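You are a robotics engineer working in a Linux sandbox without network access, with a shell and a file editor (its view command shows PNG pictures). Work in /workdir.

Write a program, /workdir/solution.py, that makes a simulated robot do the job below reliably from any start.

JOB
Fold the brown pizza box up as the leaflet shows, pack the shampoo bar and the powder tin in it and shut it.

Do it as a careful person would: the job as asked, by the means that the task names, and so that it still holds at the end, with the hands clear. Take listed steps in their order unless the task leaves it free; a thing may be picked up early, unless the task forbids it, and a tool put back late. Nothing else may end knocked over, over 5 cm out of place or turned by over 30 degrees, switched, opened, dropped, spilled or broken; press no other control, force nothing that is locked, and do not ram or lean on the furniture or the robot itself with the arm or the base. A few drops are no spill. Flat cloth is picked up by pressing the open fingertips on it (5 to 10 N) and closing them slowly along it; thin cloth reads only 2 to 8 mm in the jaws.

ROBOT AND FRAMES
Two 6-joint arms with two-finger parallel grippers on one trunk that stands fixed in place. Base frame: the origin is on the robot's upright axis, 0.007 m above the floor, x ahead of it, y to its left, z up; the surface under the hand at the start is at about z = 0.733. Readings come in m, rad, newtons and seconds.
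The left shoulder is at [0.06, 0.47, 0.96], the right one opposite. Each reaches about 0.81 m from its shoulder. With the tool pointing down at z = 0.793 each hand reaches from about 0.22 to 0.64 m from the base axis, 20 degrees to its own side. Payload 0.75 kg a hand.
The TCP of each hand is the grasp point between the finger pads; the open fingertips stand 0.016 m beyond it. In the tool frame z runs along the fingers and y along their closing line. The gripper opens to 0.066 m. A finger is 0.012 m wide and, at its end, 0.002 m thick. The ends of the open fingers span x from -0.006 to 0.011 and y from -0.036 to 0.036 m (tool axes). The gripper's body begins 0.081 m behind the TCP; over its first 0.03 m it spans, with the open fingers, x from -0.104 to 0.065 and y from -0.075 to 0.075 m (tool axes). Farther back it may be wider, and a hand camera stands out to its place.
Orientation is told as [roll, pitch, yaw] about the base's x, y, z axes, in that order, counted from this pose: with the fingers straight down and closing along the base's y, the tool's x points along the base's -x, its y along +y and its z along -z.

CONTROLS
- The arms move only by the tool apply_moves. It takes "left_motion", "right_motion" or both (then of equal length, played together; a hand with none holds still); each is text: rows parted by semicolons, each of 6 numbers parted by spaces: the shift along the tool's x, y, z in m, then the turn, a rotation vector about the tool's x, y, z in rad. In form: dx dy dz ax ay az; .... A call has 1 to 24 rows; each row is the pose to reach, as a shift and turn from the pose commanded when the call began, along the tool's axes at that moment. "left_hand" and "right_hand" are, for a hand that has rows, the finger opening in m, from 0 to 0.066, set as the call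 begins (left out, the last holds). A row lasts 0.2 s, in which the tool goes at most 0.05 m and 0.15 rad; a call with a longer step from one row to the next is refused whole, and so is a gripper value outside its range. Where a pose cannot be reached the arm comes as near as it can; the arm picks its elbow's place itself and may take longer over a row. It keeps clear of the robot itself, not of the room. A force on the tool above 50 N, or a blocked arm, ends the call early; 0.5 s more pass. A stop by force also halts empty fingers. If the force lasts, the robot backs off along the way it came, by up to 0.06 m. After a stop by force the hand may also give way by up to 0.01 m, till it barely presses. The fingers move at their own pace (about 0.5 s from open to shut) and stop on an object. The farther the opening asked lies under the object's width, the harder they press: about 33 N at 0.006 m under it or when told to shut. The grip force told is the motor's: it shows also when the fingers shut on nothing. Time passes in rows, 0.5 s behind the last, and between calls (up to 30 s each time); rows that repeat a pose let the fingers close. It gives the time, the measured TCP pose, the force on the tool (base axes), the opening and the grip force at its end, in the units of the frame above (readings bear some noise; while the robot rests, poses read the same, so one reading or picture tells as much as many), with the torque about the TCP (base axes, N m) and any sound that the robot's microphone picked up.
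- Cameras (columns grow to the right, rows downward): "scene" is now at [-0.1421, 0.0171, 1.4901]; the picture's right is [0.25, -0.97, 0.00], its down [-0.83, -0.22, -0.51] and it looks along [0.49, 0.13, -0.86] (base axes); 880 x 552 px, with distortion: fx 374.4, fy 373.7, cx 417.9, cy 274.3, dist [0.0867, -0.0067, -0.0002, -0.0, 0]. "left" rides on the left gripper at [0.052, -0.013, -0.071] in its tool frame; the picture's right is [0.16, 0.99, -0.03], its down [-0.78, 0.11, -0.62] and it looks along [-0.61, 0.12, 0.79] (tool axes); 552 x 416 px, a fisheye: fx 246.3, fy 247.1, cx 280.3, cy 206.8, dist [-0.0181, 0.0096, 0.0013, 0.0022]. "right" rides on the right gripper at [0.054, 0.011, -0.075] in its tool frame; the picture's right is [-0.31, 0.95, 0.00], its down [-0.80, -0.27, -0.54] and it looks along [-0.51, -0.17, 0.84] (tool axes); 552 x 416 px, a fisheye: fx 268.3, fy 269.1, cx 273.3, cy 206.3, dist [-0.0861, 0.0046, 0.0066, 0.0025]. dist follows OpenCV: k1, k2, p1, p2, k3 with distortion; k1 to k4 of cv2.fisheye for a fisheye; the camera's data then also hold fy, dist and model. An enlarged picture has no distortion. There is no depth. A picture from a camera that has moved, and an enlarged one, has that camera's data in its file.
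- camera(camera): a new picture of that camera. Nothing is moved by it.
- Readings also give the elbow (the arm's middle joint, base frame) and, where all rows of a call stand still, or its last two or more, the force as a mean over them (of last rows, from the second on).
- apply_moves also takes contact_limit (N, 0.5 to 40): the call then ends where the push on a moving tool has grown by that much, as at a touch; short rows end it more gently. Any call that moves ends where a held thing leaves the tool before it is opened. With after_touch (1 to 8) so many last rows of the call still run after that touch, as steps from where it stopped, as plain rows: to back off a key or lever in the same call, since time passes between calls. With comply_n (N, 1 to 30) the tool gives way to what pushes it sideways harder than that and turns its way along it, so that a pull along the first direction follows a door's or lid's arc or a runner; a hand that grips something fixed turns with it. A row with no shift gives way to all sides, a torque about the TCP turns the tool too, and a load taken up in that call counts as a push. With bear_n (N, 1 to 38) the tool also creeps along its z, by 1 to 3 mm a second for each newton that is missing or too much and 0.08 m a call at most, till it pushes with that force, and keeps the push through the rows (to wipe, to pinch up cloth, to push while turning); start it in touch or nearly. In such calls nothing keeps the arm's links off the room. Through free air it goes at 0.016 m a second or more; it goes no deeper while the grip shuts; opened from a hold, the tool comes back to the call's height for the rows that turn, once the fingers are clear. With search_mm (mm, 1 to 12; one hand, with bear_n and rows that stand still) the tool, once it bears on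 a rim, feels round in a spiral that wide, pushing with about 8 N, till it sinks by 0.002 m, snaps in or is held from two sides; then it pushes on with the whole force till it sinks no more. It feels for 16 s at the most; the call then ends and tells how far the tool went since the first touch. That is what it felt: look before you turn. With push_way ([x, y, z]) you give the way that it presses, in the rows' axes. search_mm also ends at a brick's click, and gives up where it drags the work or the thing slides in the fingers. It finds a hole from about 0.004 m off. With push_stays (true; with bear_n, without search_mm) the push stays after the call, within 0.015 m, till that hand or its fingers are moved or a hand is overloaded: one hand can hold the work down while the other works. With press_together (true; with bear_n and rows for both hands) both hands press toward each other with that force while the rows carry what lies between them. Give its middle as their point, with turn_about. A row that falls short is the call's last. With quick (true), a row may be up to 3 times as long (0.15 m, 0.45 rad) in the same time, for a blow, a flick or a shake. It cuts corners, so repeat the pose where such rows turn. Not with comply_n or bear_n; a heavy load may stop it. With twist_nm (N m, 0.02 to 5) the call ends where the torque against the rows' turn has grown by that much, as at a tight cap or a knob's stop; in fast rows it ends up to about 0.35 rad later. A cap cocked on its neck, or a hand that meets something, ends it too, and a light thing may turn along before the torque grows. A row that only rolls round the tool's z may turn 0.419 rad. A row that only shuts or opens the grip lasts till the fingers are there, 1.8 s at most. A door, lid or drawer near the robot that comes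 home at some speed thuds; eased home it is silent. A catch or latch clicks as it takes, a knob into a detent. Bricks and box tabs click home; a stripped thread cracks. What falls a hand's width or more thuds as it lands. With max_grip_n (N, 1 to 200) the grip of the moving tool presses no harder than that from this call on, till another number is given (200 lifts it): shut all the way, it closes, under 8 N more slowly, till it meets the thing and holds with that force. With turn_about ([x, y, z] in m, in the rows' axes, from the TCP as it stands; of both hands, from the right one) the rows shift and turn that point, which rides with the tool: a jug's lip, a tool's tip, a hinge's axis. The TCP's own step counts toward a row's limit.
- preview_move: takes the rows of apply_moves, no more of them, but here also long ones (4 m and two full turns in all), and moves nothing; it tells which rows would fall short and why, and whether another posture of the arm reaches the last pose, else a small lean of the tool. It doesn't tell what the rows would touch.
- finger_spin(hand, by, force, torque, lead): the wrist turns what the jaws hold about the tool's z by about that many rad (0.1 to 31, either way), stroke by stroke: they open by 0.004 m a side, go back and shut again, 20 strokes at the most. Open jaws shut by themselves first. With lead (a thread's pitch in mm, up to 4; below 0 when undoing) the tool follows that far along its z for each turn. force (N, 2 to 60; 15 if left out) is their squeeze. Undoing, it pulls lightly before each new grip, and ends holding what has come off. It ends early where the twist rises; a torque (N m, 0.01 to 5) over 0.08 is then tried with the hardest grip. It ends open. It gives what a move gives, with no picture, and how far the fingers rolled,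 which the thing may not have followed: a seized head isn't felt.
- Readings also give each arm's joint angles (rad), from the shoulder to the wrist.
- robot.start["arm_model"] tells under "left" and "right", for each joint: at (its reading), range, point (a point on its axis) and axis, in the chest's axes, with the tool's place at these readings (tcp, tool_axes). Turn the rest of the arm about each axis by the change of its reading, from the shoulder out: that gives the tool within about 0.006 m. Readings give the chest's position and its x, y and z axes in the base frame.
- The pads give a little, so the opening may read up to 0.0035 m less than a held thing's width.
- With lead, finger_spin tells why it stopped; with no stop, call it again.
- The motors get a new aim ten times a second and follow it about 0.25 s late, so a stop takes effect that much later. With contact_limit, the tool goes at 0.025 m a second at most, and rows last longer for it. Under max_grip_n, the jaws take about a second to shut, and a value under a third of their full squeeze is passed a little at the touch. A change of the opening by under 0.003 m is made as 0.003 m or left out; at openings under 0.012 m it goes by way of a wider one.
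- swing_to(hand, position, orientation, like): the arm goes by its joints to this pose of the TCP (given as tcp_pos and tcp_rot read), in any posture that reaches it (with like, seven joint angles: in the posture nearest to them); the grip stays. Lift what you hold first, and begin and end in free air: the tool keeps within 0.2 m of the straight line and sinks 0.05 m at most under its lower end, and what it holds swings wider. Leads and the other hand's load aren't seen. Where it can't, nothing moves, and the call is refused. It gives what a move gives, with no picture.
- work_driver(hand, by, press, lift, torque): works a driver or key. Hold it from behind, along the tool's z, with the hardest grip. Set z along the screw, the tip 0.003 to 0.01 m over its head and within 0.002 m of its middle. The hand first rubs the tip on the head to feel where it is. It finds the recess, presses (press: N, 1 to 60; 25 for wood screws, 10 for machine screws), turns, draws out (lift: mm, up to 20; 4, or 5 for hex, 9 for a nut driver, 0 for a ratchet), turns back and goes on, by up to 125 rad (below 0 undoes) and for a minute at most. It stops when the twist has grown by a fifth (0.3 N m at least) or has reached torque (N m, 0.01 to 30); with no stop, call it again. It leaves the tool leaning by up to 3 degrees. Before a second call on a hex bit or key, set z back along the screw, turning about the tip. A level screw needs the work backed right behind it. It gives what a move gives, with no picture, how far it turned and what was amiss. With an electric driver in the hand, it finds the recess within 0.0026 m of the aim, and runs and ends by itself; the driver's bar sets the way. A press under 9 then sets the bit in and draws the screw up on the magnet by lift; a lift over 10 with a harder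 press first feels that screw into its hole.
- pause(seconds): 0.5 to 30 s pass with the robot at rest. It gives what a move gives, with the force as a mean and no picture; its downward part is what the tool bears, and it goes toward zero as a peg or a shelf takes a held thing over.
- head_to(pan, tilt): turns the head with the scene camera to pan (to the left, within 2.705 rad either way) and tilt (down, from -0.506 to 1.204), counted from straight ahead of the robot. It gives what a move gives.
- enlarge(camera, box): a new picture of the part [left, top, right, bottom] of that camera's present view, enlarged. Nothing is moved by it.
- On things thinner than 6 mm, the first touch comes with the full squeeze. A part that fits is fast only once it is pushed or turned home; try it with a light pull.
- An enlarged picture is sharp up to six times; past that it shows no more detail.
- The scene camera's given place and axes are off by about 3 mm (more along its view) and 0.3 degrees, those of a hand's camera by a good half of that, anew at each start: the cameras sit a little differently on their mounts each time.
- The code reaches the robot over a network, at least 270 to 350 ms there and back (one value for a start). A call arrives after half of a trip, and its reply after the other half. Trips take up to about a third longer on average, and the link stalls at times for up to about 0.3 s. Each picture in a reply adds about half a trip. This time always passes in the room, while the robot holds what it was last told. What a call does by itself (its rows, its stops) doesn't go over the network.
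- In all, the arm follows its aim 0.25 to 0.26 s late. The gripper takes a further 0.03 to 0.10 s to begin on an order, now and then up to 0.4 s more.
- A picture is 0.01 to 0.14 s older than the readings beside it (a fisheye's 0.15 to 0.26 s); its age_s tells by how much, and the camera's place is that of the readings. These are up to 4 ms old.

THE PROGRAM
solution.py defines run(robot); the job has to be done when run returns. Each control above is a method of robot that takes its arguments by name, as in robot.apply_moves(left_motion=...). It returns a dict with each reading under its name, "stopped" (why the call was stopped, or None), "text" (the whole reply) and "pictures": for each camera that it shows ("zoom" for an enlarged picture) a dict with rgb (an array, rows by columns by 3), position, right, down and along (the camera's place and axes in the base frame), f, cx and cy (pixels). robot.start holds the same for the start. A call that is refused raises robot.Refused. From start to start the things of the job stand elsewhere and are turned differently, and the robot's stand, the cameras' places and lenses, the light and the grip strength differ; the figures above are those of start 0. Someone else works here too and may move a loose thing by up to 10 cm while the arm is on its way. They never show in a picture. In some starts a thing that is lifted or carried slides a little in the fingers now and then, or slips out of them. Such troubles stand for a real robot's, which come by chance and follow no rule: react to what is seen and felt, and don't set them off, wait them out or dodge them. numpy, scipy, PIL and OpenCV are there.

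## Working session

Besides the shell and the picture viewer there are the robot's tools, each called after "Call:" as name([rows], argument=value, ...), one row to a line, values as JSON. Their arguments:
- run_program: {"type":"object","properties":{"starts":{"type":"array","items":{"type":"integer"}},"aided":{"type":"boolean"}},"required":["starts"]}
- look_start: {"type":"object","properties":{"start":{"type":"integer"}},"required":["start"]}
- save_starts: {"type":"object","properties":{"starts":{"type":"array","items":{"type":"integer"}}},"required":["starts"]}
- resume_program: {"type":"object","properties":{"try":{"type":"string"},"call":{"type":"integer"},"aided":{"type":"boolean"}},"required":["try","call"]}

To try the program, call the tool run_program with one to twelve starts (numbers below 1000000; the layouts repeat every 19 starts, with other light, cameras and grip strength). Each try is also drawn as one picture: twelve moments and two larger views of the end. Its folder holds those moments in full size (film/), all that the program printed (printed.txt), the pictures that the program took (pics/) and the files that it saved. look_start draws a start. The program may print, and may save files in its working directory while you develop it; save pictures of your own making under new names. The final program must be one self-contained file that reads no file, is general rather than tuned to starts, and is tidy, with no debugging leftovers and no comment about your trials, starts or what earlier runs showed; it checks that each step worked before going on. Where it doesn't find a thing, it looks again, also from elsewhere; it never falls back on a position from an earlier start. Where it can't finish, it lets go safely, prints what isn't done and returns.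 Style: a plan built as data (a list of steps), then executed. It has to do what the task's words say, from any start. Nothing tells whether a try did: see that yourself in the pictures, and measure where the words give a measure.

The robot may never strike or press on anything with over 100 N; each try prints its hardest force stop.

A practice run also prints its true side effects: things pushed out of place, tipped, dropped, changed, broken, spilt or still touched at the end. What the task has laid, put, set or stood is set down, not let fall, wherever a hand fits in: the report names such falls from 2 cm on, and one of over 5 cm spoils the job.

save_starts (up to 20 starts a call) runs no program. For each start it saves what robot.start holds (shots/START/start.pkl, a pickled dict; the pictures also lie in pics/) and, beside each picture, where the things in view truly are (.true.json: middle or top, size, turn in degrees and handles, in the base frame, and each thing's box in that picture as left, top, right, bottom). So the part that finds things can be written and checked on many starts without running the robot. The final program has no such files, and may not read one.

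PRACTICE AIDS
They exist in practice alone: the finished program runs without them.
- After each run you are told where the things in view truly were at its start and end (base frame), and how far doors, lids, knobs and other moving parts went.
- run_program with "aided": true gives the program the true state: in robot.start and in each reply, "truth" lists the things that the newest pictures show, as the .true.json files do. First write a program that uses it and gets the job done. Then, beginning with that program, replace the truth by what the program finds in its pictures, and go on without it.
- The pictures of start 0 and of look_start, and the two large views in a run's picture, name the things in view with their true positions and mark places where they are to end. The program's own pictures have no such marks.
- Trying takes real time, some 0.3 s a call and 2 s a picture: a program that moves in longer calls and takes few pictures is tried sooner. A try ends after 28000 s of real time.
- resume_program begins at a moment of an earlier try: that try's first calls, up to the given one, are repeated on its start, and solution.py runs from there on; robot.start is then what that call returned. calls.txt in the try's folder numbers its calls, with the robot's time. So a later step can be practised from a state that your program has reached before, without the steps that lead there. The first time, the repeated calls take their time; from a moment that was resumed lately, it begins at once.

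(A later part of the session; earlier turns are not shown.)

```bash
cd /workdir && cat src/20_robot.py src/30_box.py
```

```text
# --------------------------------------------------------------------------------------- robot

SHOULDERS = {'left': np.array([60, 470, 960.]), 'right': np.array([60, -470, 960.])}
UPPER_ARM, FOREARM, ELBOW_SKEW = 305.85, 300.0, 0.196
TCP_TO_TIP = pose((3, 0, 16))
WRIST_TO_TIP = np.array([3, 0, 215.7])
JOINT_LOW = np.array([-3.05, -1.81, 0.035, -3.05, -1.83, -3.05])
JOINT_HIGH = np.array([3.05, 1.22, 3.1, 3.05, 2.19, 3.05])
JOINT_LAG = np.array([5.4, 12.5, 6.5, 2, 1.3, 6]) / 1000
JOINT_SAG = np.array([0, 9, -4, 0, 6, 0]) / 1000
JOINT_STIFFNESS = np.array([43, 265, 227, 78, 37, 10.4]) * 1000
WIDE_OPEN, FULL_SQUEEZE = 66, 200
ROWS_PER_CALL, ROW_STRIDE, ROW_SWIVEL = 24, 46, 8.2
HAND_BODY = (((-36, -78, -128), (30, 78, -97)), ((35, -26, -104), (63, 26, -76)),
             ((-107, -22, -166), (-43, 22, -121)), ((-36, -40, -216), (30, 40, -128)))
FINGER_LEVELS = (0, 5, 10, 16, 22, 29, 36, 44, 53, 97)
NO_PUSH = np.zeros(3)

Stroke = namedtuple('Stroke', 'arm path push', defaults=[None])


def hand_blocks(opening):
    """Low and high corners of blocks that fill a hand's shape, in the fingertips' axes."""
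    blocks = list(HAND_BODY)
    for start, end in zip(FINGER_LEVELS, FINGER_LEVELS[1:]):
        half, thick = (np.interp(end, (0, 53, 97), sizes) for sizes in ((5.5, 24, 28), (3, 24, 27)))
        for inner in (opening / 2, -opening / 2 - thick):
            blocks.append(((-half, inner, -end), (half, inner + thick, -start)))
    return np.array(blocks, float).swapaxes(0, 1)


class Arm:
    """One arm. Its poses are those of the point between the fingertips."""

    def __init__(self, link, name):
        self.link, self.name = link, name
        self.sense = 1 if name == 'right' else -1
        self.shoulder = SHOULDERS[name]
        self.rest = pose((300, -500 * self.sense, 1020), upright(0, 0, 0))
        self.offsets, self.mount, self.drop = np.zeros(6), np.eye(4), 0
        self.lead, self.push = np.zeros(6), NO_PUSH
        self.command = self.aim = self.first_reading = self.reading
        self.wanted = self.joints_for(self.aim)

    def told(self, key):
        return np.array(self.link.reply[f'{self.name}_{key}'], float)

    @property
    def reading(self):
        axes = Rotation.from_euler('xyz', self.told('tcp_rot')).as_matrix() @ upright(0, 0, 0)
        return pose(self.told('tcp_pos') * 1000, axes) @ TCP_TO_TIP

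    @property
    def tip(self):
        """Where the fingertips truly are."""
        return shifted(self.pose_at(self.joints_for(self.reading) + self.offsets), -self.drop * Z)

    @property
    def miss(self):
        return self.tip[:3, 3] - self.aim[:3, 3]

    @property
    def opening(self):
        return float(self.told('gripper_width')) * 1000

    def chain(self, joints):
        """Each joint's axis and a point on it, and the pose of the fingertips."""
        angles = np.degrees(joints + (0, ELBOW_SKEW, -ELBOW_SKEW, 0, 0, 0))
        ways = (self.sense * Z, Y, Y, self.sense * Z, Y, self.sense * Z)
        axes, point, lines = np.eye(3), self.shoulder, []
        for angle, way, length in zip(angles, ways, (0, UPPER_ARM, FOREARM, 0, 0, 0)):
            lines.append((axes @ way, point))
            axes = axes @ turn(angle * way)
            point = point + length * axes[:, 2]
        return np.array(lines), pose(point + axes @ WRIST_TO_TIP, axes)

    def pose_at(self, joints):
        return self.chain(joints)[1]

    def screens(self):
        """Poses and corners of blocks that cover the hand and the arm's two links."""
        lines = self.chain(self.joints_for(self.tip))[0]
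        links = [(pose(start, pointing(end - start, lines[1, 0])),
                  np.array([[(-half, -half, -half)], [(half, half, FOREARM + half)]]))
                 for start, end, half in zip(lines[1:3, 1], lines[2:4, 1], (62, 40))]
        return [(self.tip, hand_blocks(self.opening) + [[[-3]], [[3]]]), *links]

    def stretch(self, place):
        """How far a pose takes the wrist from the shoulder."""
        return np.linalg.norm(carry(place, -WRIST_TO_TIP) - self.shoulder)

    def drawn_in(self, place):
        """A pose, brought toward the shoulder on its own level if it lies beyond reach."""
        wrist = carry(place, -WRIST_TO_TIP) - self.shoulder
        excess = np.hypot(*wrist[:2]) - np.sqrt((UPPER_ARM + FOREARM - 4) ** 2 - wrist[2] ** 2)
        return shifted(place, -max(excess, 0) * unit(wrist * (1, 1, 0)))

    def eased(self, place):
        """A pose, leant a little toward the shoulder if that is needed to reach it."""
        axis = unit(np.cross(self.shoulder - place[:3, 3], place[:3, 2]))
        for lean in np.arange(0, 9, 0.5):
            leant = swung(place[:3, 3], lean * axis) @ place
            if self.stretch(leant) < UPPER_ARM + FOREARM - 3:
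                return leant
        raise Trouble(f'the work is out of reach of the {self.name} hand')

    def joints_for(self, place):
        wrist = carry(place, -WRIST_TO_TIP) - self.shoulder
        straightness = (wrist @ wrist - UPPER_ARM ** 2 - FOREARM ** 2) / (2 * UPPER_ARM * FOREARM)
        bend = np.arccos(np.clip(straightness, -1, 1))
        waist = np.arctan2(wrist[1], wrist[0])
        upper = (np.arctan2(np.hypot(*wrist[:2]), wrist[2])
                 - np.arctan2(FOREARM * np.sin(bend), UPPER_ARM + FOREARM * np.cos(bend)))
        hand = (turn(np.degrees(waist) * Z) @ turn(np.degrees(upper + bend) * Y)).T @ place[:3, :3]
        return np.array([self.sense * waist, upper - ELBOW_SKEW, bend + ELBOW_SKEW,
                         self.sense * np.arctan2(hand[1, 2], hand[0, 2]),
                         np.arccos(np.clip(hand[2, 2], -1, 1)),
                         self.sense * np.arctan2(hand[2, 1], -hand[2, 0])])

    def leeway(self, place):
        """Least angle (rad) by which a pose stays off the joints' ends and a straight arm."""
        joints = self.joints_for(place)
        return min(*(joints - JOINT_LOW), *(JOINT_HIGH - joints),
                   joints[2] - ELBOW_SKEW - 0.1, joints[4] - 0.05)

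    def roomiest(self, choices, points):
        """Of some axes, the first that leave the joints room at all the points, else the best."""
        return max(choices, key=lambda axes: min(0.25, *(self.leeway(pose(point, axes))
                                                         for point in points)))

    def orders_for(self, path, push):
        """What to command so that the soft joints follow a path and end pushing as asked."""
        push = self.push if push is None else np.asarray(push, float)
        orders = []
        for place, force in zip(path, np.linspace(self.push, push, len(path) + 1)[1:]):
            joints = self.joints_for(shifted(place, self.drop * Z))
            lines = self.chain(joints)[0]
            joints += np.cross(lines[:, 0], place[:3, 3] - lines[:, 1]) @ force / JOINT_STIFFNESS
            self.lead = np.clip(self.lead + 4 * (joints - self.wanted), -JOINT_LAG, JOINT_LAG)
            self.wanted = joints
            orders.append(self.pose_at(joints - self.offsets - JOINT_SAG + self.lead))
        self.aim, self.push = path[-1], push
        return orders

    def motion_for(self, orders):
        """The argument of apply_moves that takes this arm through some commanded poses."""
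        start, *ends = (place @ inverse(TCP_TO_TIP) for place in (self.command, *orders))
        rows = [difference(start, end) * np.repeat([0.001, np.radians(1)], 3) for end in ends]
        return {f'{self.name}_motion': '; '.join(' '.join(map('{:.6f}'.format, row)) for row in rows)}

    def renew_push(self):
        """Gives its last command again: a stop of either arm takes the push from both."""
        order, self.command = self.command, self.reading
        orders, = subdivided([[self.command, order]], ROW_STRIDE, ROW_SWIVEL, 2)
        self.link.call('apply_moves', **self.motion_for(orders))
        self.command = order

    def move(self, *path, push=None, grip=None, squeeze=FULL_SQUEEZE, **pace):
        """Goes through the poses in straight lines; with none it stays and works the grip."""
        jaws = None if grip is None else {f'{self.name}_hand': min(grip, WIDE_OPEN) / 1000,
                                          'max_grip_n': squeeze}
        self.link.play(Stroke(self, path or [self.aim], push), jaws=jaws, **pace)

    def grip_card(self, *path, **manner):
        """Shuts the jaws on the faces of a panel."""
        self.move(*path, grip=0, **manner)
        if self.opening >= 16:
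            self.move(rows=4)
        if not 0.6 < self.opening < 16:
            raise Trouble('the card is not between the fingers')

    def travel(self, *path, grip=None):
        """Goes through free air, rolling the hand the way round that its wrist allows."""
        route, path = [], list(map(self.drawn_in, path))
        for start, end in zip((self.aim, *path), path):
            rolls = self.joints_for(start)[5], self.joints_for(end)[5]
            tilt = unit(np.cross(start[:3, 2], end[:3, 2])) * np.degrees(
                np.arccos(np.clip(start[:3, 2] @ end[:3, 2], -1, 1)))
            way = end[:3, 3] - start[:3, 3]
            count = 1 + int(max(np.linalg.norm(way) / 35, np.linalg.norm(tilt) / 5,
                                abs(rolls[1] - rolls[0]) / 0.11))
            for share in np.arange(1, count) / count:
                joints = self.joints_for(pose(start[:3, 3] + share * way,
                                              turn(share * tilt) @ start[:3, :3]))
                joints[5] = np.interp(share, (0, 1), rolls)
                joints[1:3] += np.array([-0.5, 1]) * max(0, 0.35 - joints[2])
                route.append(self.pose_at(joints))
            route.append(end)
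        self.move(*route, push=NO_PUSH, grip=grip, stride=42, swivel=7.8)

    def settle(self):
        """Comes at the aim with every joint from a known side, to tell what is truly commanded."""
        aim = self.aim
        aside = self.pose_at(self.joints_for(aim) - 2.5 * JOINT_LAG * (1, 1, -1, 1, 1, 1))
        self.move(aside, aside, aim, aim, aim)
        self.command = self.pose_at(self.joints_for(self.reading) - JOINT_SAG + self.lead)

    def give_way(self, unloaded):
        """Takes up the pose in which a broken-off move has left the arm."""
        self.aim, self.push = self.tip, NO_PUSH
        if unloaded:
            self.command = self.reading

    def gauge(self):
        """Learns its error in height from a touch on something that lies exactly at the aim."""
        self.drop = np.clip(self.drop + self.miss[2], -4, 4)

    def hop(self, target, level, grip=None):
        """Rises to a height, crosses over and comes down to a pose in free air."""
        above = [shifted(place, (level - place[2, 3]) * Z)
                 for place in (self.aim, target) if place[2, 3] < level - 1]
        self.travel(*above, target, grip=grip)
        self.settle()

    def park(self):
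        if not np.allclose(self.aim, self.rest):
            self.travel(self.rest)

    def unwind(self):
        """Parks the arm, by way of its joints if its wrist has come to bend the other way."""
        joints = np.delete(self.told('joint angles'), 2)
        if np.abs(joints - self.joints_for(self.reading)).max() > 1:
            self.link.call('swing_to', hand=self.name, position=(self.rest[:3, 3] / 1000).tolist(),
                           orientation=[0, 0, 0],
                           like=np.insert(self.joints_for(self.rest), 2, 0).tolist())
            self.give_way(unloaded=True)
        self.park()


class Link:
    """The robot's controls: both arms, moved alone or together, and the cameras."""

    def __init__(self, robot):
        self.robot, self.reply = robot, robot.start
        self.left, self.right = Arm(self, 'left'), Arm(self, 'right')
        self.clicks = 0

    def call(self, control, **arguments):
        try:
            reply = getattr(self.robot, control)(**arguments)
        except self.robot.Refused as refusal:
            raise Trouble(f'{control} was refused: {refusal}') from refusal
        self.reply = {**self.reply, **reply}
        self.clicks += str(reply.get('heard')).count('click')
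        return reply

    def play(self, *strokes, jaws=None, stride=30, swivel=5.7, rows=1):
        """Plays the strokes together, with at least so many rows from one pose to the next."""
        arms = [stroke.arm for stroke in strokes]
        paths = subdivided([[stroke.arm.aim, *stroke.path] for stroke in strokes],
                           stride, swivel, rows)
        paths = [list(map(arm.eased, path)) for arm, path in zip(arms, paths)]
        orders = [stroke.arm.orders_for(path, stroke.push) for stroke, path in zip(strokes, paths)]
        while orders[0]:
            orders = subdivided([[arm.command, *rest] for arm, rest in zip(arms, orders)],
                                ROW_STRIDE, ROW_SWIVEL)
            done = self.send(arms, [rest[:ROWS_PER_CALL] for rest in orders], jaws or {})
            orders, jaws = [rest[done:] for rest in orders], None
        for arm in arms:
            if np.linalg.norm(arm.miss) > 25:
                arm.give_way(unloaded=True)
                raise Trouble(f'the {arm.name} hand did not get where it was sent')

    def send(self, arms, orders, jaws):
        """One call of apply_moves. Returns how many of its rows are done with."""
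        motions = ChainMap(*(arm.motion_for(rows) for arm, rows in zip(arms, orders)))
        reply = self.call('apply_moves', **motions, **jaws)
        stop = reply['stopped'] or ''
        ending = stop or ''.join(re.findall(r'\w+ hand out of reach.*', reply['text']))
        row = re.search(r'row (\d+)', ending)
        done = int(row[1]) if row else len(orders[0])
        for arm, rows in zip(arms, orders):
            arm.command = arm.reading if stop or ending and not arm.push.any() else rows[done - 1]
        if 'left the tool' in stop:
            for arm in {self.left, self.right} - set(arms):
                arm.renew_push()
            return max(done - 1, 1)
        if not ending or re.search(r'short by 0\.00\d* m and 0\.0(?:[0-3]\d*)? rad', ending):
            return done
        for arm in (self.left, self.right) if stop else arms:
            arm.give_way(unloaded=bool(stop))
        raise Trouble(ending)


# ------------------------------------------------------------------------------------- the box
# The box's own axes start on the table under the middle of its base: x goes to the far side and
# y to the front wall. Outlines are those of the flat blank and begin with the panel's crease.

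Panel = namedtuple('Panel', 'parent crease outline')
CARD = 3.0
HALF_WIDTH, HALF_LENGTH, WALL = 81.5, 76.6, 48.0
EAR_CREASE, ROLL_CREASE, FRONT_EDGE, LID_CREASE, FLAP_CREASE = 73.3, 131.4, 177.5, -124.6, -267.7
SIDES, ENDS = {'far': 1, 'near': -1}, {'front': 1, 'back': -1}


def blank_panels():
    def strip(parent, crease, start, end, half, end_half):
        return Panel(parent, crease,
                     np.array([(-half, start), (half, start), (end_half, end), (-end_half, end)]))

    panels = {
        'base': strip(None, None, -HALF_LENGTH, HALF_LENGTH, HALF_WIDTH, HALF_WIDTH),
        'front wall': strip('base', 'front wall', HALF_LENGTH, HALF_LENGTH + WALL, 82.3, 82.3),
        'wall top': strip('front wall', 'roll', HALF_LENGTH + WALL, ROLL_CREASE, 78.5, 78.5),
        'inner wall': strip('wall top', 'roll', ROLL_CREASE, FRONT_EDGE, 78.5, 76),
        'back wall': strip('base', 'back wall', -HALF_LENGTH, LID_CREASE, HALF_WIDTH, HALF_WIDTH),
        'lid': strip('back wall', 'lid', LID_CREASE, FLAP_CREASE, 77, 77),
        'flap': strip('lid', 'flap', FLAP_CREASE, -306.8, 72.5, 61)}
    for side, sign in SIDES.items():
        for name, parent, outline in (
                ('side', 'base', [(81.5, -73.3), (81.5, 73.3), (129.6, 73.3), (129.6, -73.3)]),
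                ('front ear', f'{side} side',
                 [(84.4, 73.3), (127.7, 73.3), (127.7, 112.5), (117.8, 132.9), (84.4, 132.9)]),
                ('back ear', f'{side} side',
                 [(84.4, -73.3), (127.7, -73.3), (127.7, -108), (118, -128.7), (84.4, -128.7)]),
                ('wing', 'lid', [(77, -260.5), (77, -130.5), (88, -133), (97, -140), (105.5, -151),
                                 (117.3, -174), (117.3, -245)])):
            name = f'{side} {name}'
            panels[name] = Panel(parent, name, np.array(outline) * (sign, 1))
    return panels


def outward_normals(outline):
    normals = unit(np.roll(outline, -1, axis=0) - outline) @ [[0, -1], [1, 0]]
    return normals * np.sign(normals[0] @ (outline[0] - outline.mean(axis=0)))


def half_planes(outline):
    normals = outward_normals(outline)
    return np.resize(np.c_[normals, np.sum(normals * outline, axis=1)], (7, 3)).T


def within_panels(flat):
    """For each panel, which of its row of points (x, y of the flat blank) lie on it."""
    return (flat @ BOUNDS[:, :2] < BOUNDS[:, 2:]).all(axis=2)


def edge_samples(spacing=7):
    """Points along all outlines: each one's panel, place and outward normal."""
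    rows = []
    for index, (_, _, outline) in enumerate(PANELS.values()):
        for start, end, normal in zip(outline, np.roll(outline, -1, 0), outward_normals(outline)):
            count = max(1, int(np.linalg.norm(end - start) / spacing))
            rows += [(index, *(start + (end - start) * (k + 0.5) / count), 0, *normal, 0)
                     for k in range(count)]
    rows = np.array(rows)
    return rows[:, 0].astype(int), rows[:, 1:4], rows[:, 4:]


PANELS = blank_panels()
CREASES = {name: (np.r_[outline[0], 0], np.cross(Z, np.r_[outward_normals(outline)[0], 0]))
           for name, (_, _, outline) in PANELS.items()}
BOUNDS = np.array([half_planes(panel.outline) for panel in PANELS.values()])
EDGE_PANEL, EDGE_POINT, EDGE_NORMAL = edge_samples()
EDGE_IS_CUT = ~within_panels((EDGE_POINT + EDGE_NORMAL)[None, :, :2]).any(axis=0)


class Box:
    """Where the box stands and how far each of its creases is folded."""

    def __init__(self, place, angles=None):
        self.place = place
        self.angles = angles or {panel.crease: 0.0 for panel in PANELS.values()}

    def at(self, point, axes=np.eye(3)):
        return self.place @ pose(point, axes)

    def way(self, vector):
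        return self.place[:3, :3] @ vector

    def folded(self, angles):
        return Box(self.place, {**self.angles, **angles})

    def moved(self, place):
        return Box(place, self.angles)

    def frames(self):
        """For each panel, the pose that takes its flat outline to the middle of its card."""
        frames = {}
        for name, panel in PANELS.items():
            point, axis = CREASES[name]
            parent = frames[panel.parent] if panel.parent else self.at(CARD / 2 * Z)
            frames[name] = parent @ swung(point, axis * self.angles[panel.crease])
        return frames

    def stack(self):
        return np.array(list(self.frames().values()))

    def edge_points(self, chosen, flat):
        frames = self.stack()[EDGE_PANEL[chosen]]
        return np.einsum('nij,...nj->...ni', frames[:, :3, :3], flat) + frames[:, :3, 3]

    def outline(self):
        return self.edge_points(slice(None), EDGE_POINT)

    def first_hit(self, eye, points):
        """What share of the way to each point the line of sight goes before it meets card."""
        frames = self.stack()
        local = (np.r_[[eye], points] - frames[:, None, :3, 3]) @ frames[:, :3, :3]
        start, way = local[:, :1], local[:, 1:] - local[:, :1]
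        share = (np.sign(start[..., 2]) * CARD / 2 - start[..., 2]) / (way[..., 2] + 1e-9)
        met = within_panels((start + share[..., None] * way)[..., :2]) & (share > 0)
        return np.where(met, share, np.inf).min(axis=0)
```

```bash
cd /workdir && cat src/10_geometry.py src/40_vision.py
```

```text
"""Folds the pizza box, packs the shampoo bar and the powder tin in it and shuts it.

Lengths are in mm, forces in N and angles in degrees; only the arms' joint angles are in rad.
A pose is a 4 x 4 matrix. The job is the list PLAN at the end, which run() works through.
"""
import contextlib
import copy
import itertools
import re
from collections import ChainMap, namedtuple

import cv2
import numpy as np
from scipy.ndimage import map_coordinates
from scipy.optimize import least_squares
from scipy.signal import fftconvolve
from scipy.spatial import cKDTree
from scipy.spatial.transform import Rotation


class Trouble(Exception):
    """The step in hand cannot go on as planned."""


# ------------------------------------------------------------------------------------ geometry

X, Y, Z = np.eye(3)


def sin(angle):
    return np.sin(np.radians(angle))


def cos(angle):
    return np.cos(np.radians(angle))


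def unit(vector):
    return vector / np.maximum(np.linalg.norm(vector, axis=-1, keepdims=True), 1e-9)


def heading(vector):
    return np.degrees(np.arctan2(vector[1], vector[0]))


def turn(vector):
    """The rotation matrix of a rotation vector."""
    return cv2.Rodrigues(np.radians(np.asarray(vector, float)))[0]


def turn_of(axes):
    """The rotation vector of a rotation matrix or a pose."""
    return Rotation.from_matrix(axes[:3, :3]).as_rotvec(degrees=True)


def pose(point=(0, 0, 0), axes=np.eye(3)):
    result = np.eye(4)
    result[:3, :3], result[:3, 3] = axes, point
    return result


def inverse(place):
    return pose(-place[:3, :3].T @ place[:3, 3], place[:3, :3].T)


def carry(place, points):
    """Points given in a pose's own axes, in the axes that the pose is given in."""
    return np.asarray(points, float) @ place[:3, :3].T + place[:3, 3]


def swung(point, vector):
    """The motion that turns things about a point."""
    return pose(point, turn(vector)) @ pose(-np.asarray(point, float))


def shifted(place, by):
    return pose(by) @ place


def with_axes(place, other):
    return pose(place[:3, 3], other[:3, :3])


def nudge(numbers):
    """The pose of three shifts and a rotation vector."""
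    return pose(numbers[:3], turn(numbers[3:6]))


def difference(start, end):
    """The shift and rotation vector from one pose to another, in the axes of the first."""
    change = inverse(start) @ end
    return np.r_[change[:3, 3], turn_of(change)]


def subdivided(paths, stride, swivel, least=1):
    """Paths of equal length, cut into steps that are short enough in all of them."""
    result = [[] for _ in paths]
    for index in range(len(paths[0]) - 1):
        changes = np.array([difference(path[index], path[index + 1]) for path in paths])
        sizes = np.linalg.norm(changes.reshape(-1, 2, 3), axis=2) / (stride, swivel)
        count = max(least, int(np.ceil(sizes.max())))
        for rows, path, change in zip(result, paths, changes):
            rows += [path[index] @ nudge(change * k / count) for k in range(1, count + 1)]
    return result


def upright(toward_x, toward_y, spin):
    """Axes of a hand whose body leans toward +x and +y; at spin 0 it closes along y."""
    return turn(-toward_y * X) @ turn(toward_x * Y) @ turn(spin * Z) @ np.diag([-1., 1, -1])


def leaning(azimuth, lean, spin=0):
    """Axes of a hand whose body leans toward an azimuth; at spin 0 its camera is underneath."""
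    return turn(azimuth * Z) @ upright(lean, 0, spin + 180)


def pointing(along, closing):
    """Axes of a hand from the way of its fingers and their closing line."""
    along = unit(np.asarray(along, float))
    closing = unit(closing - along * np.dot(closing, along))
    return np.stack([np.cross(closing, along), closing, along], axis=1)


# ------------------------------------------------------------------------------ seeing the box

PLATE = (np.eye(4), np.array([[(-400, -700, 700)], [(179, 700, 834)]], float))
EDGE_BLEED = 0.55
SLIDING, LEVEL, FLOATING = (0, 1, 5), (0, 1, 2, 5), (0, 1, 2, 3, 4, 5)

Edges = namedtuple('Edges', 'chosen flat pixels normals weights cuts')


def sample(image, pixels):
    return map_coordinates(image, [pixels[..., 1], pixels[..., 0]], order=1, mode='nearest')


def blurred(image, sigma):
    return cv2.GaussianBlur(image, (0, 0), sigma)


class View:
    """A picture with its camera's pose and lens, and the robot's blocks that stand in its way."""

    def __init__(self, rgb, place, lens, screens=()):
        self.rgb, self.place, self.lens, self.screens = np.float32(rgb), place, lens, screens
        self.eye, self.size = place[:3, 3], np.array(rgb.shape[1::-1])
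        flute = np.ones((1 + 2 * int(lens['f'] / 650),) * 2)
        red, _, blue = cv2.split(blurred(cv2.morphologyEx(self.rgb, cv2.MORPH_OPEN, flute), 0.7))
        cast = np.percentile((red / (blue + 1))[red >= 0.5 * np.percentile(red, 90)], 25)
        self.brown = (red - cast * blue) / (blurred(cv2.dilate(red, np.ones((13, 13))), 4) + 25)
        lit = np.float32(red > 0.45 * np.percentile(red, 90))
        self.card = np.clip(4 * self.brown / np.percentile(self.brown, 92) - 2, -lit, 1)

    def moved(self, place, screens):
        """The same camera at another place, to tell what it would have in sight."""
        other = copy.copy(self)
        other.place, other.eye, other.screens = place, place[:3, 3], screens
        return other

    def project(self, points):
        x, y, z = np.moveaxis(carry(inverse(self.place), points), -1, 0)
        radius, k = np.hypot(x, y) + 1e-9, self.lens.get('dist', (0, 0))
        if self.lens.get('model') == 'fisheye':
            slant = np.arctan2(radius, z)
        else:
            slant, k = radius / np.maximum(z, 1), k[:2]
        scale = slant * np.polyval([*k[::-1], 1], slant ** 2) / radius
        return np.stack([self.lens['cx'] + self.lens['f'] * scale * x,
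                         self.lens['cy'] + self.lens.get('fy', self.lens['f']) * scale * y], -1)

    def onto_level(self, points, height):
        """Where the lines of sight through some points meet a level plane."""
        rays = points - self.eye
        return self.eye + rays * (height - self.eye[2]) / rays[..., 2:]

    def shows(self, points):
        """Which points lie within the picture and not behind the robot."""
        pixels = self.project(points)
        seen = ((pixels > 5) & (pixels < self.size - 6)).all(axis=1)
        if self.lens.get('model') == 'fisheye':
            seen &= np.linalg.norm(pixels - self.size / 2, axis=1) < 0.48 * self.size[0]
        for place, corners in self.screens:
            eye = carry(inverse(place), self.eye)
            shares = (corners - eye)[:, None] / (carry(inverse(place), points) - eye + 1e-9)[:, None]
            enter, leave = shares.min(axis=0).max(axis=2), shares.max(axis=0).min(axis=2)
            seen &= ~((0 < enter) & (enter < np.minimum(leave, 1))).any(axis=1)
        return seen

    def from_above(self, centre, reach, grain):
        """The same sight as a map of a level plane, with x down its rows and y along them."""
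        counts = np.int32(np.array(reach) / grain)
        grid = np.mgrid[-counts[0]:counts[0] + 1, -counts[1]:counts[1] + 1, :1][..., 0]
        pixels = np.float32(self.project(centre + grain * np.moveaxis(grid, 0, -1)))
        drop = self.eye - centre
        smooth = blurred(self.rgb, 0.35 * grain * self.lens['f'] / np.linalg.norm(drop))
        rgb = cv2.remap(smooth, pixels, None, cv2.INTER_LINEAR, borderMode=cv2.BORDER_REPLICATE)
        row, column = counts + drop[:2] / grain
        lens = {'f': drop[2] / grain, 'cx': column, 'cy': row}
        return View(rgb, pose(self.eye, np.stack([Y, X, -Z], axis=1)), lens, self.screens)


def visible_edges(box, view):
    """The outline points at which a brown face ends against a dark cut or the background.

    Where a cut shows against other card, `cuts` tells how many pixels wide it is.
    """
    frames = box.stack()
    eyes = np.einsum('pji,pj->pi', frames[:, :3, :3], view.eye - frames[:, :3, 3])
    sight = unit(eyes[EDGE_PANEL] - EDGE_POINT)
    flat = EDGE_POINT + np.sign(sight) * Z * CARD / 2
    points = box.edge_points(slice(None), np.array([
        flat, flat + 1.5 * EDGE_NORMAL, flat + np.cross(Z, EDGE_NORMAL), flat * (1, 1, -1)]))
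    in_front, behind = box.first_hit(view.eye, np.vstack(points[:2])).reshape(2, -1)
    cut_shows = EDGE_IS_CUT & (np.sum(sight * EDGE_NORMAL, axis=1) > 0.25)
    chosen = np.flatnonzero((cut_shows | np.isinf(behind)) & (in_front > 0.998)
                            & (np.abs(sight[:, 2]) > 0.08))
    chosen = chosen[view.shows(points[0, chosen])]
    pixels, beyond, along, across = view.project(points[:, chosen])
    normals = unit(along - pixels) @ [[0, 1], [-1, 0]]
    outward = np.where(cut_shows[chosen, None], across, beyond) - pixels
    widths = np.sum(outward * normals, axis=1)
    slant = np.sum(sight * np.cross(Z, EDGE_NORMAL), axis=1)[chosen]
    return Edges(chosen, flat[chosen], pixels, normals * np.sign(widths[:, None]),
                 np.sqrt(1 - slant ** 2), np.abs(widths) * np.isfinite(behind[chosen]))


def brown_drop(view, edges, offsets, span=1.2):
    """How much the brown falls off outward, at some offsets (pixels) from each edge point."""
    normals = edges.normals[:, None]
    pixels = (edges.pixels[:, None] + np.asarray(offsets)[:, None] * normals
              + np.multiply.outer((-3, -1, 1, 3), normals @ [[0, 1], [-1, 0]]))
    inside, outside = sample(view.brown, np.array([pixels - span * normals, pixels + span * normals]))
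    return np.mean(inside - outside, axis=0)


def agreement(box, view):
    """How well the picture bears out each visible edge point (0 to 1), and those points.

    A face in shade hardly stands out from its cut, but the card beyond the cut does.
    """
    edges = visible_edges(box, view)
    beyond = edges._replace(pixels=edges.pixels + edges.cuts[:, None] * edges.normals,
                            normals=-edges.normals * (edges.cuts[:, None] > 0))
    drops = np.hstack([brown_drop(view, side, (-1, 0, 1), span=2) for side in (edges, beyond)])
    return np.clip(drops.max(axis=1) / np.where(edges.cuts > 0, 0.065, 0.1), 0, 1), edges


def support(box, view, par=0.4):
    agree, edges = agreement(box, view)
    return (agree - np.where(edges.cuts > 0, 0.45, par)) @ edges.weights


def cover(box, view):
    """By what area the card outweighs the background within the box's silhouette."""
    inside = np.zeros(view.card.shape, np.uint8)
    for frame, (_, _, outline) in zip(box.stack(), PANELS.values()):
        corners = np.vstack([np.insert(outline, 2, z, axis=1) for z in (-CARD / 2, CARD / 2)])
        cv2.fillPoly(inside, [cv2.convexHull(np.int32(view.project(carry(frame, corners)) + 0.5))], 1)
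    grain = np.linalg.norm(box.place[:3, 3] - view.eye) / view.lens['f']
    return view.card[inside > 0].sum() * grain ** 2


def likeness(box, view):
    agree, edges = agreement(box, view)
    return agree @ edges.weights / (edges.weights.sum() + 3)


def pulled(box, view, edges, targets, freedoms, creases, slack):
    """The box, changed so that its edges pass through the target pixels."""
    def changed(numbers):
        motion = np.zeros(6)
        motion[list(freedoms)] = numbers[:len(freedoms)]
        angles = {name: box.angles[name] + by for name, by in zip(creases, numbers[len(freedoms):])}
        return box.moved(box.place @ nudge(motion)).folded(angles)

    def misses(numbers):
        pixels = view.project(changed(numbers).edge_points(edges.chosen, edges.flat))
        return np.r_[np.sum((pixels - targets) * edges.normals, axis=1) * edges.weights,
                     0.03 * numbers]

    start = np.zeros(len(freedoms) + len(creases))
    return changed(least_squares(misses, start, loss='cauchy', f_scale=slack, max_nfev=15).x)


def fitted(box, view, freedoms=SLIDING, creases=(), reaches=(20, 12, 6, 3)):
    """Draws the box onto the nearby edges of a picture, in rounds of shrinking reach (pixels)."""
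    for reach in reaches:
        edges = visible_edges(box, view)
        offsets = np.linspace(-reach, reach, 49)
        drop = brown_drop(view, edges, offsets) * (1 - 0.3 * (offsets / max(reach, 12)) ** 2)
        best = offsets[drop.argmax(axis=1)]
        found = (drop.max(axis=1) > 0.035) & (np.abs(best) < reach)
        edges = Edges(*(part[found] for part in edges))
        targets = edges.pixels + (best[found, None] + EDGE_BLEED) * edges.normals
        box = pulled(box, view, edges, targets, freedoms, creases, reach / 5)
    return box


def searched(box, view, turns, freedoms=SLIDING):
    """Looks for the box all over a picture, turned by each of some angles."""
    slope = -np.dstack(np.gradient(blurred(view.brown, 2))[::-1])
    slope /= np.linalg.norm(slope, axis=2, keepdims=True) + 0.015
    margin = view.size // 2
    slope = np.pad(slope, [(margin[1],) * 2, (margin[0],) * 2, (0, 0)])
    trials = []
    for angle in turns:
        turned = box.moved(box.at((0, 0, 0), turn(angle * Z)))
        edges = visible_edges(turned, view)
        stencil = np.zeros((*view.brown.shape, 2), np.float32)
        stencil[tuple(np.int32(edges.pixels.round()).T[::-1])] = edges.normals
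        _, score, _, spot = cv2.minMaxLoc(cv2.matchTemplate(slope, stencil, cv2.TM_CCORR))
        trials.append((score, turned, edges, spot - margin))
    _, turned, edges, shift = max(trials, key=lambda trial: trial[0])
    return pulled(turned, view, edges, edges.pixels + shift, freedoms, (), 1000)


def merit(box, view):
    return support(box, view, 0.7) + cover(box, view) / 25


def scanned(box, view, crease, low, high):
    """The box with one crease at the angle, within limits, that suits the picture best."""
    def plausibility(trial):
        return merit(trial, view) - min(abs(trial.angles[crease] - box.angles[crease]), 40) / 20

    angles = np.arange(low, high + 1, 1 if crease in ('back wall', 'lid', 'roll') else 2)
    return max(box, *(box.folded({crease: angle}) for angle in angles), key=plausibility)


def measured(box, view, freedoms, ranges):
    """The box with some creases scanned, then refined unless that suits the picture much worse."""
    for crease, limits in ranges.items():
        box = scanned(box, view, crease, *limits)
    refined = fitted(box, view, freedoms, list(ranges), (6, 3))
    for crease in ranges:
        unrefined = refined.folded({crease: box.angles[crease]})
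        if merit(unrefined, view) > merit(refined, view) + 20:
            refined = unrefined
    return refined
```

```bash
cd /workdir && cat src/45_goods_vision.py src/70_pack.py; sed -n 318,335p src/60_fold.py; cat mk.py
```

```text
# ---------------------------------------------------------------------------- seeing the goods
# The finders search a map of the bench that reaches so far (x, y) around a point on the table.

Thing = namedtuple('Thing', 'place size')
GOODS_TOP, TRAY_RIM = 24, 12
TRAY_SIZES = ((174, 212), (100, 124))


def map_of(view, middle, reach, height, grain=1):
    """The logarithm of the colours on a level above the table."""
    return np.log(view.from_above(middle + height * Z, reach, grain).rgb + 15)


def find_bar(view, middle, reach):
    """The bar lies where both its top and its bottom fall within the green silhouette."""
    silhouettes = []
    for height in (GOODS_TOP, 6):
        red, green, blue = cv2.split(blurred(map_of(view, middle, reach, height), 1))
        tint = green - np.maximum(red, blue)
        _, strongest, _, peak = cv2.minMaxLoc(blurred(tint, 3))
        contrast = strongest - np.percentile(tint, 75)
        cells = np.argwhere(tint > strongest - min(contrast / 2, 0.16))
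        cells = cells[np.linalg.norm(cells - peak[::-1], axis=1) < 105]
        if contrast < 0.13 or len(cells) < 300:
            return None
        silhouettes.append(cv2.convexHull(np.float32(cells - reach)))
    area, footprint = cv2.intersectConvexConvex(*silhouettes)
    if area < 2000:
        return None
    centre, (length, width), angle = cv2.minAreaRect(footprint)
    if length < width:
        length, width, angle = width, length, angle + 90
    if 56 < length < 88 and 36 < width < 61:
        return Thing(pose(middle + (*centre, 0), turn(angle * Z)), np.array([length, width]) + 3)
    return None


def find_tin(view, middle, reach):
    """The tin is the most perfect circle of about its size."""
    along_x, along_y = np.gradient(blurred(map_of(view, middle, reach, GOODS_TOP).mean(axis=2), 0.7))
    slope = along_x + 1j * along_y
    trend = slope ** 2 / (np.abs(slope) ** 2 + 0.012 ** 2)
    spokes = np.add.outer(np.arange(-32, 33), 1j * np.arange(-32, 33))
    trials = []
    for radius in np.arange(19, 31):
        ring = np.clip(1.3 - np.abs(np.abs(spokes) - radius), 0, 1)
        stencil = ring * np.exp(-2j * np.angle(spokes)) / ring.sum()
        _, roundness, _, (y, x) = cv2.minMaxLoc(fftconvolve(trend, stencil, mode='same').real)
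        trials.append((roundness, x - reach[0], y - reach[1], 0))
    roundness, *offset = max(trials)
    return Thing(pose(middle + offset), np.array([59, 59])) if roundness > 0.62 else None


def veiled(box, view, points, level):
    """Which points of a level plane show behind the box or right beside it."""
    card = cKDTree(view.onto_level(box.outline(), level))
    return (card.query(points)[0] < 14) | np.isfinite(box.first_hit(view.eye, points))


def outlines(box, view, middle, reach, height, grain):
    """Points of all long, sharp edges but the box's and the robot's, as if at one height."""
    light = map_of(view, middle, reach, height, grain).mean(axis=2)
    sharp = np.abs(blurred(light, 0.8) - blurred(light, 1.8)) > 0.02
    cells = np.argwhere(sharp)
    points = middle + np.insert(cells * grain - reach, 2, height, axis=1)
    foreign = ~veiled(box, view, points, middle[2] + height) & view.shows(points - 14 * X)
    sharp[tuple(cells.T)] = foreign
    _, labels, stats, _ = cv2.connectedComponentsWithStats(
        cv2.morphologyEx(np.uint8(sharp), cv2.MORPH_CLOSE, np.ones((3, 3))))
    return points[foreign & (stats[labels[tuple(cells.T)], cv2.CC_STAT_AREA] > 120)]


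def find_tray(points, middle):
    """The rectangle of a tray's size around a place that takes in most of the outline points."""
    trials, marks = [], np.arange(-180, 181, 2)
    gaps = marks - marks[:, None]
    for angle in range(0, 180, 2):
        local = (points - middle) @ turn(angle * Z)
        pairs = []
        for axis, (least, most) in enumerate(TRAY_SIZES):
            across = local[np.abs(local[:, 1 - axis]) < 60, axis]
            counts = np.sqrt(np.sum(np.abs(across - marks[:, None]) < 3, axis=1))
            fits = (least <= gaps) & (gaps <= most) & (marks > 20) & (marks[:, None] < -20)
            _, count, _, ends = cv2.minMaxLoc((counts + counts[:, None]) * fits)
            pairs.append((count, marks[list(ends)].mean(), np.ptp(marks[list(ends)])))
        counts, centre, size = np.transpose(pairs)
        trials.append((counts.sum(), Thing(pose(middle, turn(angle * Z)) @ pose((*centre, 0)), size)))
    return max(trials, key=lambda trial: trial[0])[1]


# -------------------------------------------------------------------------------------- packing
# A grasp is the hand's pose in a good's axes; a slot is a good's x and y in the box's axes.

Kind = namedtuple('Kind', 'finder turns slots')
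GOODS = {
    'bar': Kind(find_bar, (0, 180), list(itertools.product((-25, 25), (12, -6, -24)))),
    'tin': Kind(find_tin, range(0, 360, 15), list(itertools.product((-33, 33), (22, 5, -15, -34))))}
ROOM_INSIDE = ((-72, -73), (72, 62))
CARRYING = 70


def rim(thing, height):
    """Points round a thing at some height; one as wide as it is long is round."""
    ring = np.stack([cos(np.arange(0, 360, 3)), sin(np.arange(0, 360, 3))], axis=1)
    if thing.size[0] > thing.size[1]:
        ring /= np.abs(ring).max(axis=1, keepdims=True)
    return carry(thing.place, np.insert(ring * thing.size / 2, 2, height, axis=1))


def find_goods(job):
    """Looks for both goods all over the bench, then closely where each seems to be."""
    job.goods = {}
    for y in (150, -150):
        middle, reach = np.array([440, y, job.level(0)]), np.array([250, 330])
        view = job.close_up_around(middle, reach)
        for name, kind in GOODS.items():
            rough = None if name in job.goods else kind.finder(view, middle, reach)
            if rough is not None:
                close = kind.finder(job.close_up(rim(rough, 0)), rough.place[:3, 3], (70, 70))
                job.goods.update({} if close is None else {name: close})
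        if len(job.goods) == len(GOODS):
            return


def obstacles(job, name):
    """Points on top of what may be in the hand's way: box, tray, goods, clutter and robot."""
    middle, reach = job.goods[name].place[:3, 3], np.array([195, 195])
    view = job.close_up_around(middle, reach)
    points = outlines(job.box, view, middle, reach, TRAY_RIM, 1.5)
    tray = find_tray(points, middle)
    beyond = (np.abs(carry(inverse(tray.place), points)[:, :2]) > tray.size / 2 + 20).any(axis=1)
    plate = PLATE[1][1, 0] * (1, 0, 1) + np.mgrid[-75:16:30, -200:201:20, 15:16].reshape(3, -1).T
    return np.vstack([job.box.outline(), rim(tray, TRAY_RIM), plate + middle * Y,
                      *(points[beyond][::12] + height * Z for height in (35, 70)),
                      *(rim(good, GOODS_TOP) for other, good in job.goods.items() if other != name)])


def free_slots(job, name):
    others = [rim(good, 0) for other, good in job.goods.items() if other != name]
    return [slot for slot in GOODS[name].slots if all(
        np.linalg.norm(points - carry(job.box.place, (*slot, 0)), axis=1).min() > 28
        for points in others)]


def plan_carry(job, name):
    """The hand, and its poses at the good and in the box, that leave most room all the way."""
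    good, turns, points = job.goods[name], GOODS[name].turns, obstacles(job, name)
    slots = [job.box.at((*slot, 0), turn(90 * Z)) for slot in free_slots(job, name)]
    tilts = [swung((0, 2.8 * angle, 0), angle * X) for angle in (-11, 11)]
    low, high = hand_blocks(min(good.size[1] + 10, WIDE_OPEN))

    def ease(arm, place):
        """1 where joints and hand have all the room they need, 0 where either has none."""
        room = min(1, arm.leeway(place) / 0.2)
        if room < 0:
            return -np.inf
        local = carry(inverse(place), points)[:, None]
        return min(room, np.maximum(low - local, local - high).max(axis=2).min() / 5)

    def failures(place):
        return sum(np.abs(difference(place, tried)).max() < 8 for tried in job.picks)

    def best(arm, places):
        rated = [(ease(arm, place) - 3 * abs(place[2, 1]) - failures(place) / 2, place)
                 for place in places]
        return sorted(rated, key=lambda entry: -entry[0])[:12]

    plans = []
    for arm, lean, height in itertools.product(job.arms, (0, 14, -14, 25, -25, 35, -35), (9, 16)):
        grasps = [pose(height * Z, leaning(angle, lean)) for angle in turns]
        picks = best(arm, [good.place @ grasp @ tilt
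                           for grasp in grasps for tilt in (np.eye(4), *tilts)])
        puts = best(arm, [slot @ grasp for grasp in grasps for slot in slots if picks[0][0] > -5])
        for (at_pick, pick), (at_put, put) in itertools.product(picks, puts):
            effort = (abs(turn_of(put @ inverse(pick))[2]) + 3 * abs(lean)) / 900 + height / 12
            plans.append((min(at_pick, at_put) - effort, arm, pick, put))
    for rating, arm, pick, put in sorted(plans, key=lambda plan: -plan[0]):
        ends = [job.lifted(place, CARRYING) for place in (pick, put)]
        if rating > -5 and min(map(arm.leeway, subdivided([ends], 30, 5)[0])) > 0.03:
            job.picks.append(pick)
            return arm, inverse(good.place) @ pick, inverse(job.box.place) @ put
    raise Trouble(f'neither hand can carry the {name} to the box')


def set_down(job, arm, place):
    arm.move(job.lifted(place, CARRYING), stride=15)
    arm.move(shifted(place, 8 * Z), place, stride=12, rows=3)
    arm.move(push=-2 * Z, rows=2)
    arm.move(grip=arm.opening + 9, push=NO_PUSH, rows=3)
    arm.move(job.lifted(arm.aim), stride=15)


def pack(job, name):
    """Takes a good from wherever it lies and sets it down in the box."""
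    clear_view(job)
    job.look()
    find_goods(job)
    if name not in job.goods:
        job.turn_head()
        raise Trouble(f'the {name} is not in sight')
    arm, grasp, put = plan_carry(job, name)
    good = job.goods[name]
    arm.hop(job.lifted(good.place @ grasp, CARRYING), job.level(230), good.size[1] + 14)
    seen = GOODS[name].finder(job.hand_view(arm), good.place[:3, 3], (70, 70))
    if seen is None or np.linalg.norm(seen.place[:3, 3] - good.place[:3, 3]) > 15:
        raise Trouble(f'the {name} is no longer where it was')
    pick = min((seen.place @ swung((0, 0, 0), angle * Z) @ grasp for angle in (0, 180)),
               key=lambda place: np.linalg.norm(difference(arm.aim, place)[3:]))
    arm.move(job.lifted(pick, CARRYING), shifted(pick, 20 * Z), pick, stride=12)
    arm.move(grip=0, squeeze=15, rows=6)
    if abs(arm.opening - seen.size[1]) > 14:
        raise Trouble(f'the {name} is not between the fingers')
    width, home = arm.opening, pick
    try:
        arm.move(job.lifted(pick, CARRYING), job.lifted(job.box.place @ put, CARRYING), stride=20)
        if arm.opening < width - 12:
            raise Trouble(f'the {name} has slipped out of the fingers')
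        put = job.look().place @ put
        home = put if arm.leeway(put) > 0 else pick
    finally:
        if arm.opening > width - 12:
            set_down(job, arm, home)


def packed(name):
    """A check that a good lies in the box, clear of the lid's way and leaving room for the next."""
    def check(job):
        clear_view(job)
        job.look()
        find_goods(job)
        if name not in job.goods:
            return False
        outline = carry(inverse(job.box.place), rim(job.goods[name], 0))[:, :2]
        return (np.clip(outline, *ROOM_INSIDE) == outline).all() and bool(free_slots(job, 'tin'))
    return check


    start = job.box.angles[panel]
    arm.travel(with_axes(job.box.at((0, -30, OVER_WALLS)), arm.aim))
    hold_blank(job, -across)
    arm.travel(with_axes(arm.aim, grasp(start)))
    arm.hop(grasp(start, 64), job.level(64), 44)
    job.look()
    top = job.overbend(panel, 155)
    arm.move(grasp(start, 64), grasp(start), stride=15)
    arm.grip_card(squeeze=12, rows=6)
    arm.move(*map(grasp, np.linspace(start, top, 24)), swivel=7.5)
    arm.move(*map(grasp, np.linspace(top, 92, 11)), swivel=7.5)
    arm.move(grip=30, rows=3)
    arm.move(grasp(100, 64))
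    job.expect({panel: 85})


# ------------------------------------------------------------------------ front and back walls

# python mk.py [until=..] [try=045_start4,045_start5 first=.. as=..] [extra=file]
import sys,glob,pickle
A=dict(a.split('=',1) for a in sys.argv[1:]); s=''.join(open(f).read() for f in sorted(glob.glob('/workdir/src/*.py'))); st={}
if 'final' not in A:
    for t in A['try'].split(',') if 'try' in A else []:
        t,_,own=t.partition(':')
        S=pickle.load(open(f"/workdir/runs/{t}/state.pkl",'rb')); first=[k for k in S if k.startswith(own or A['first'])][0]; b=pickle.loads(S[first])
        print(t,'resume at call',b[5]); st[round(b[3]['time_s'],1)]=(A.get('as',first),S[first])
    s+=open('/workdir/dev/tail.py').read()+(open(A['extra']).read() if 'extra' in A else '')+f"\nUNTIL={A.get('until')!r}\nSAVED={st!r}\n"+(f"PLAN=[s._replace(tries={A['tries']}) for s in PLAN]\n" if 'tries' in A else '')
open('/workdir/solution.py','w').write(s); compile(s,'s','exec')
```

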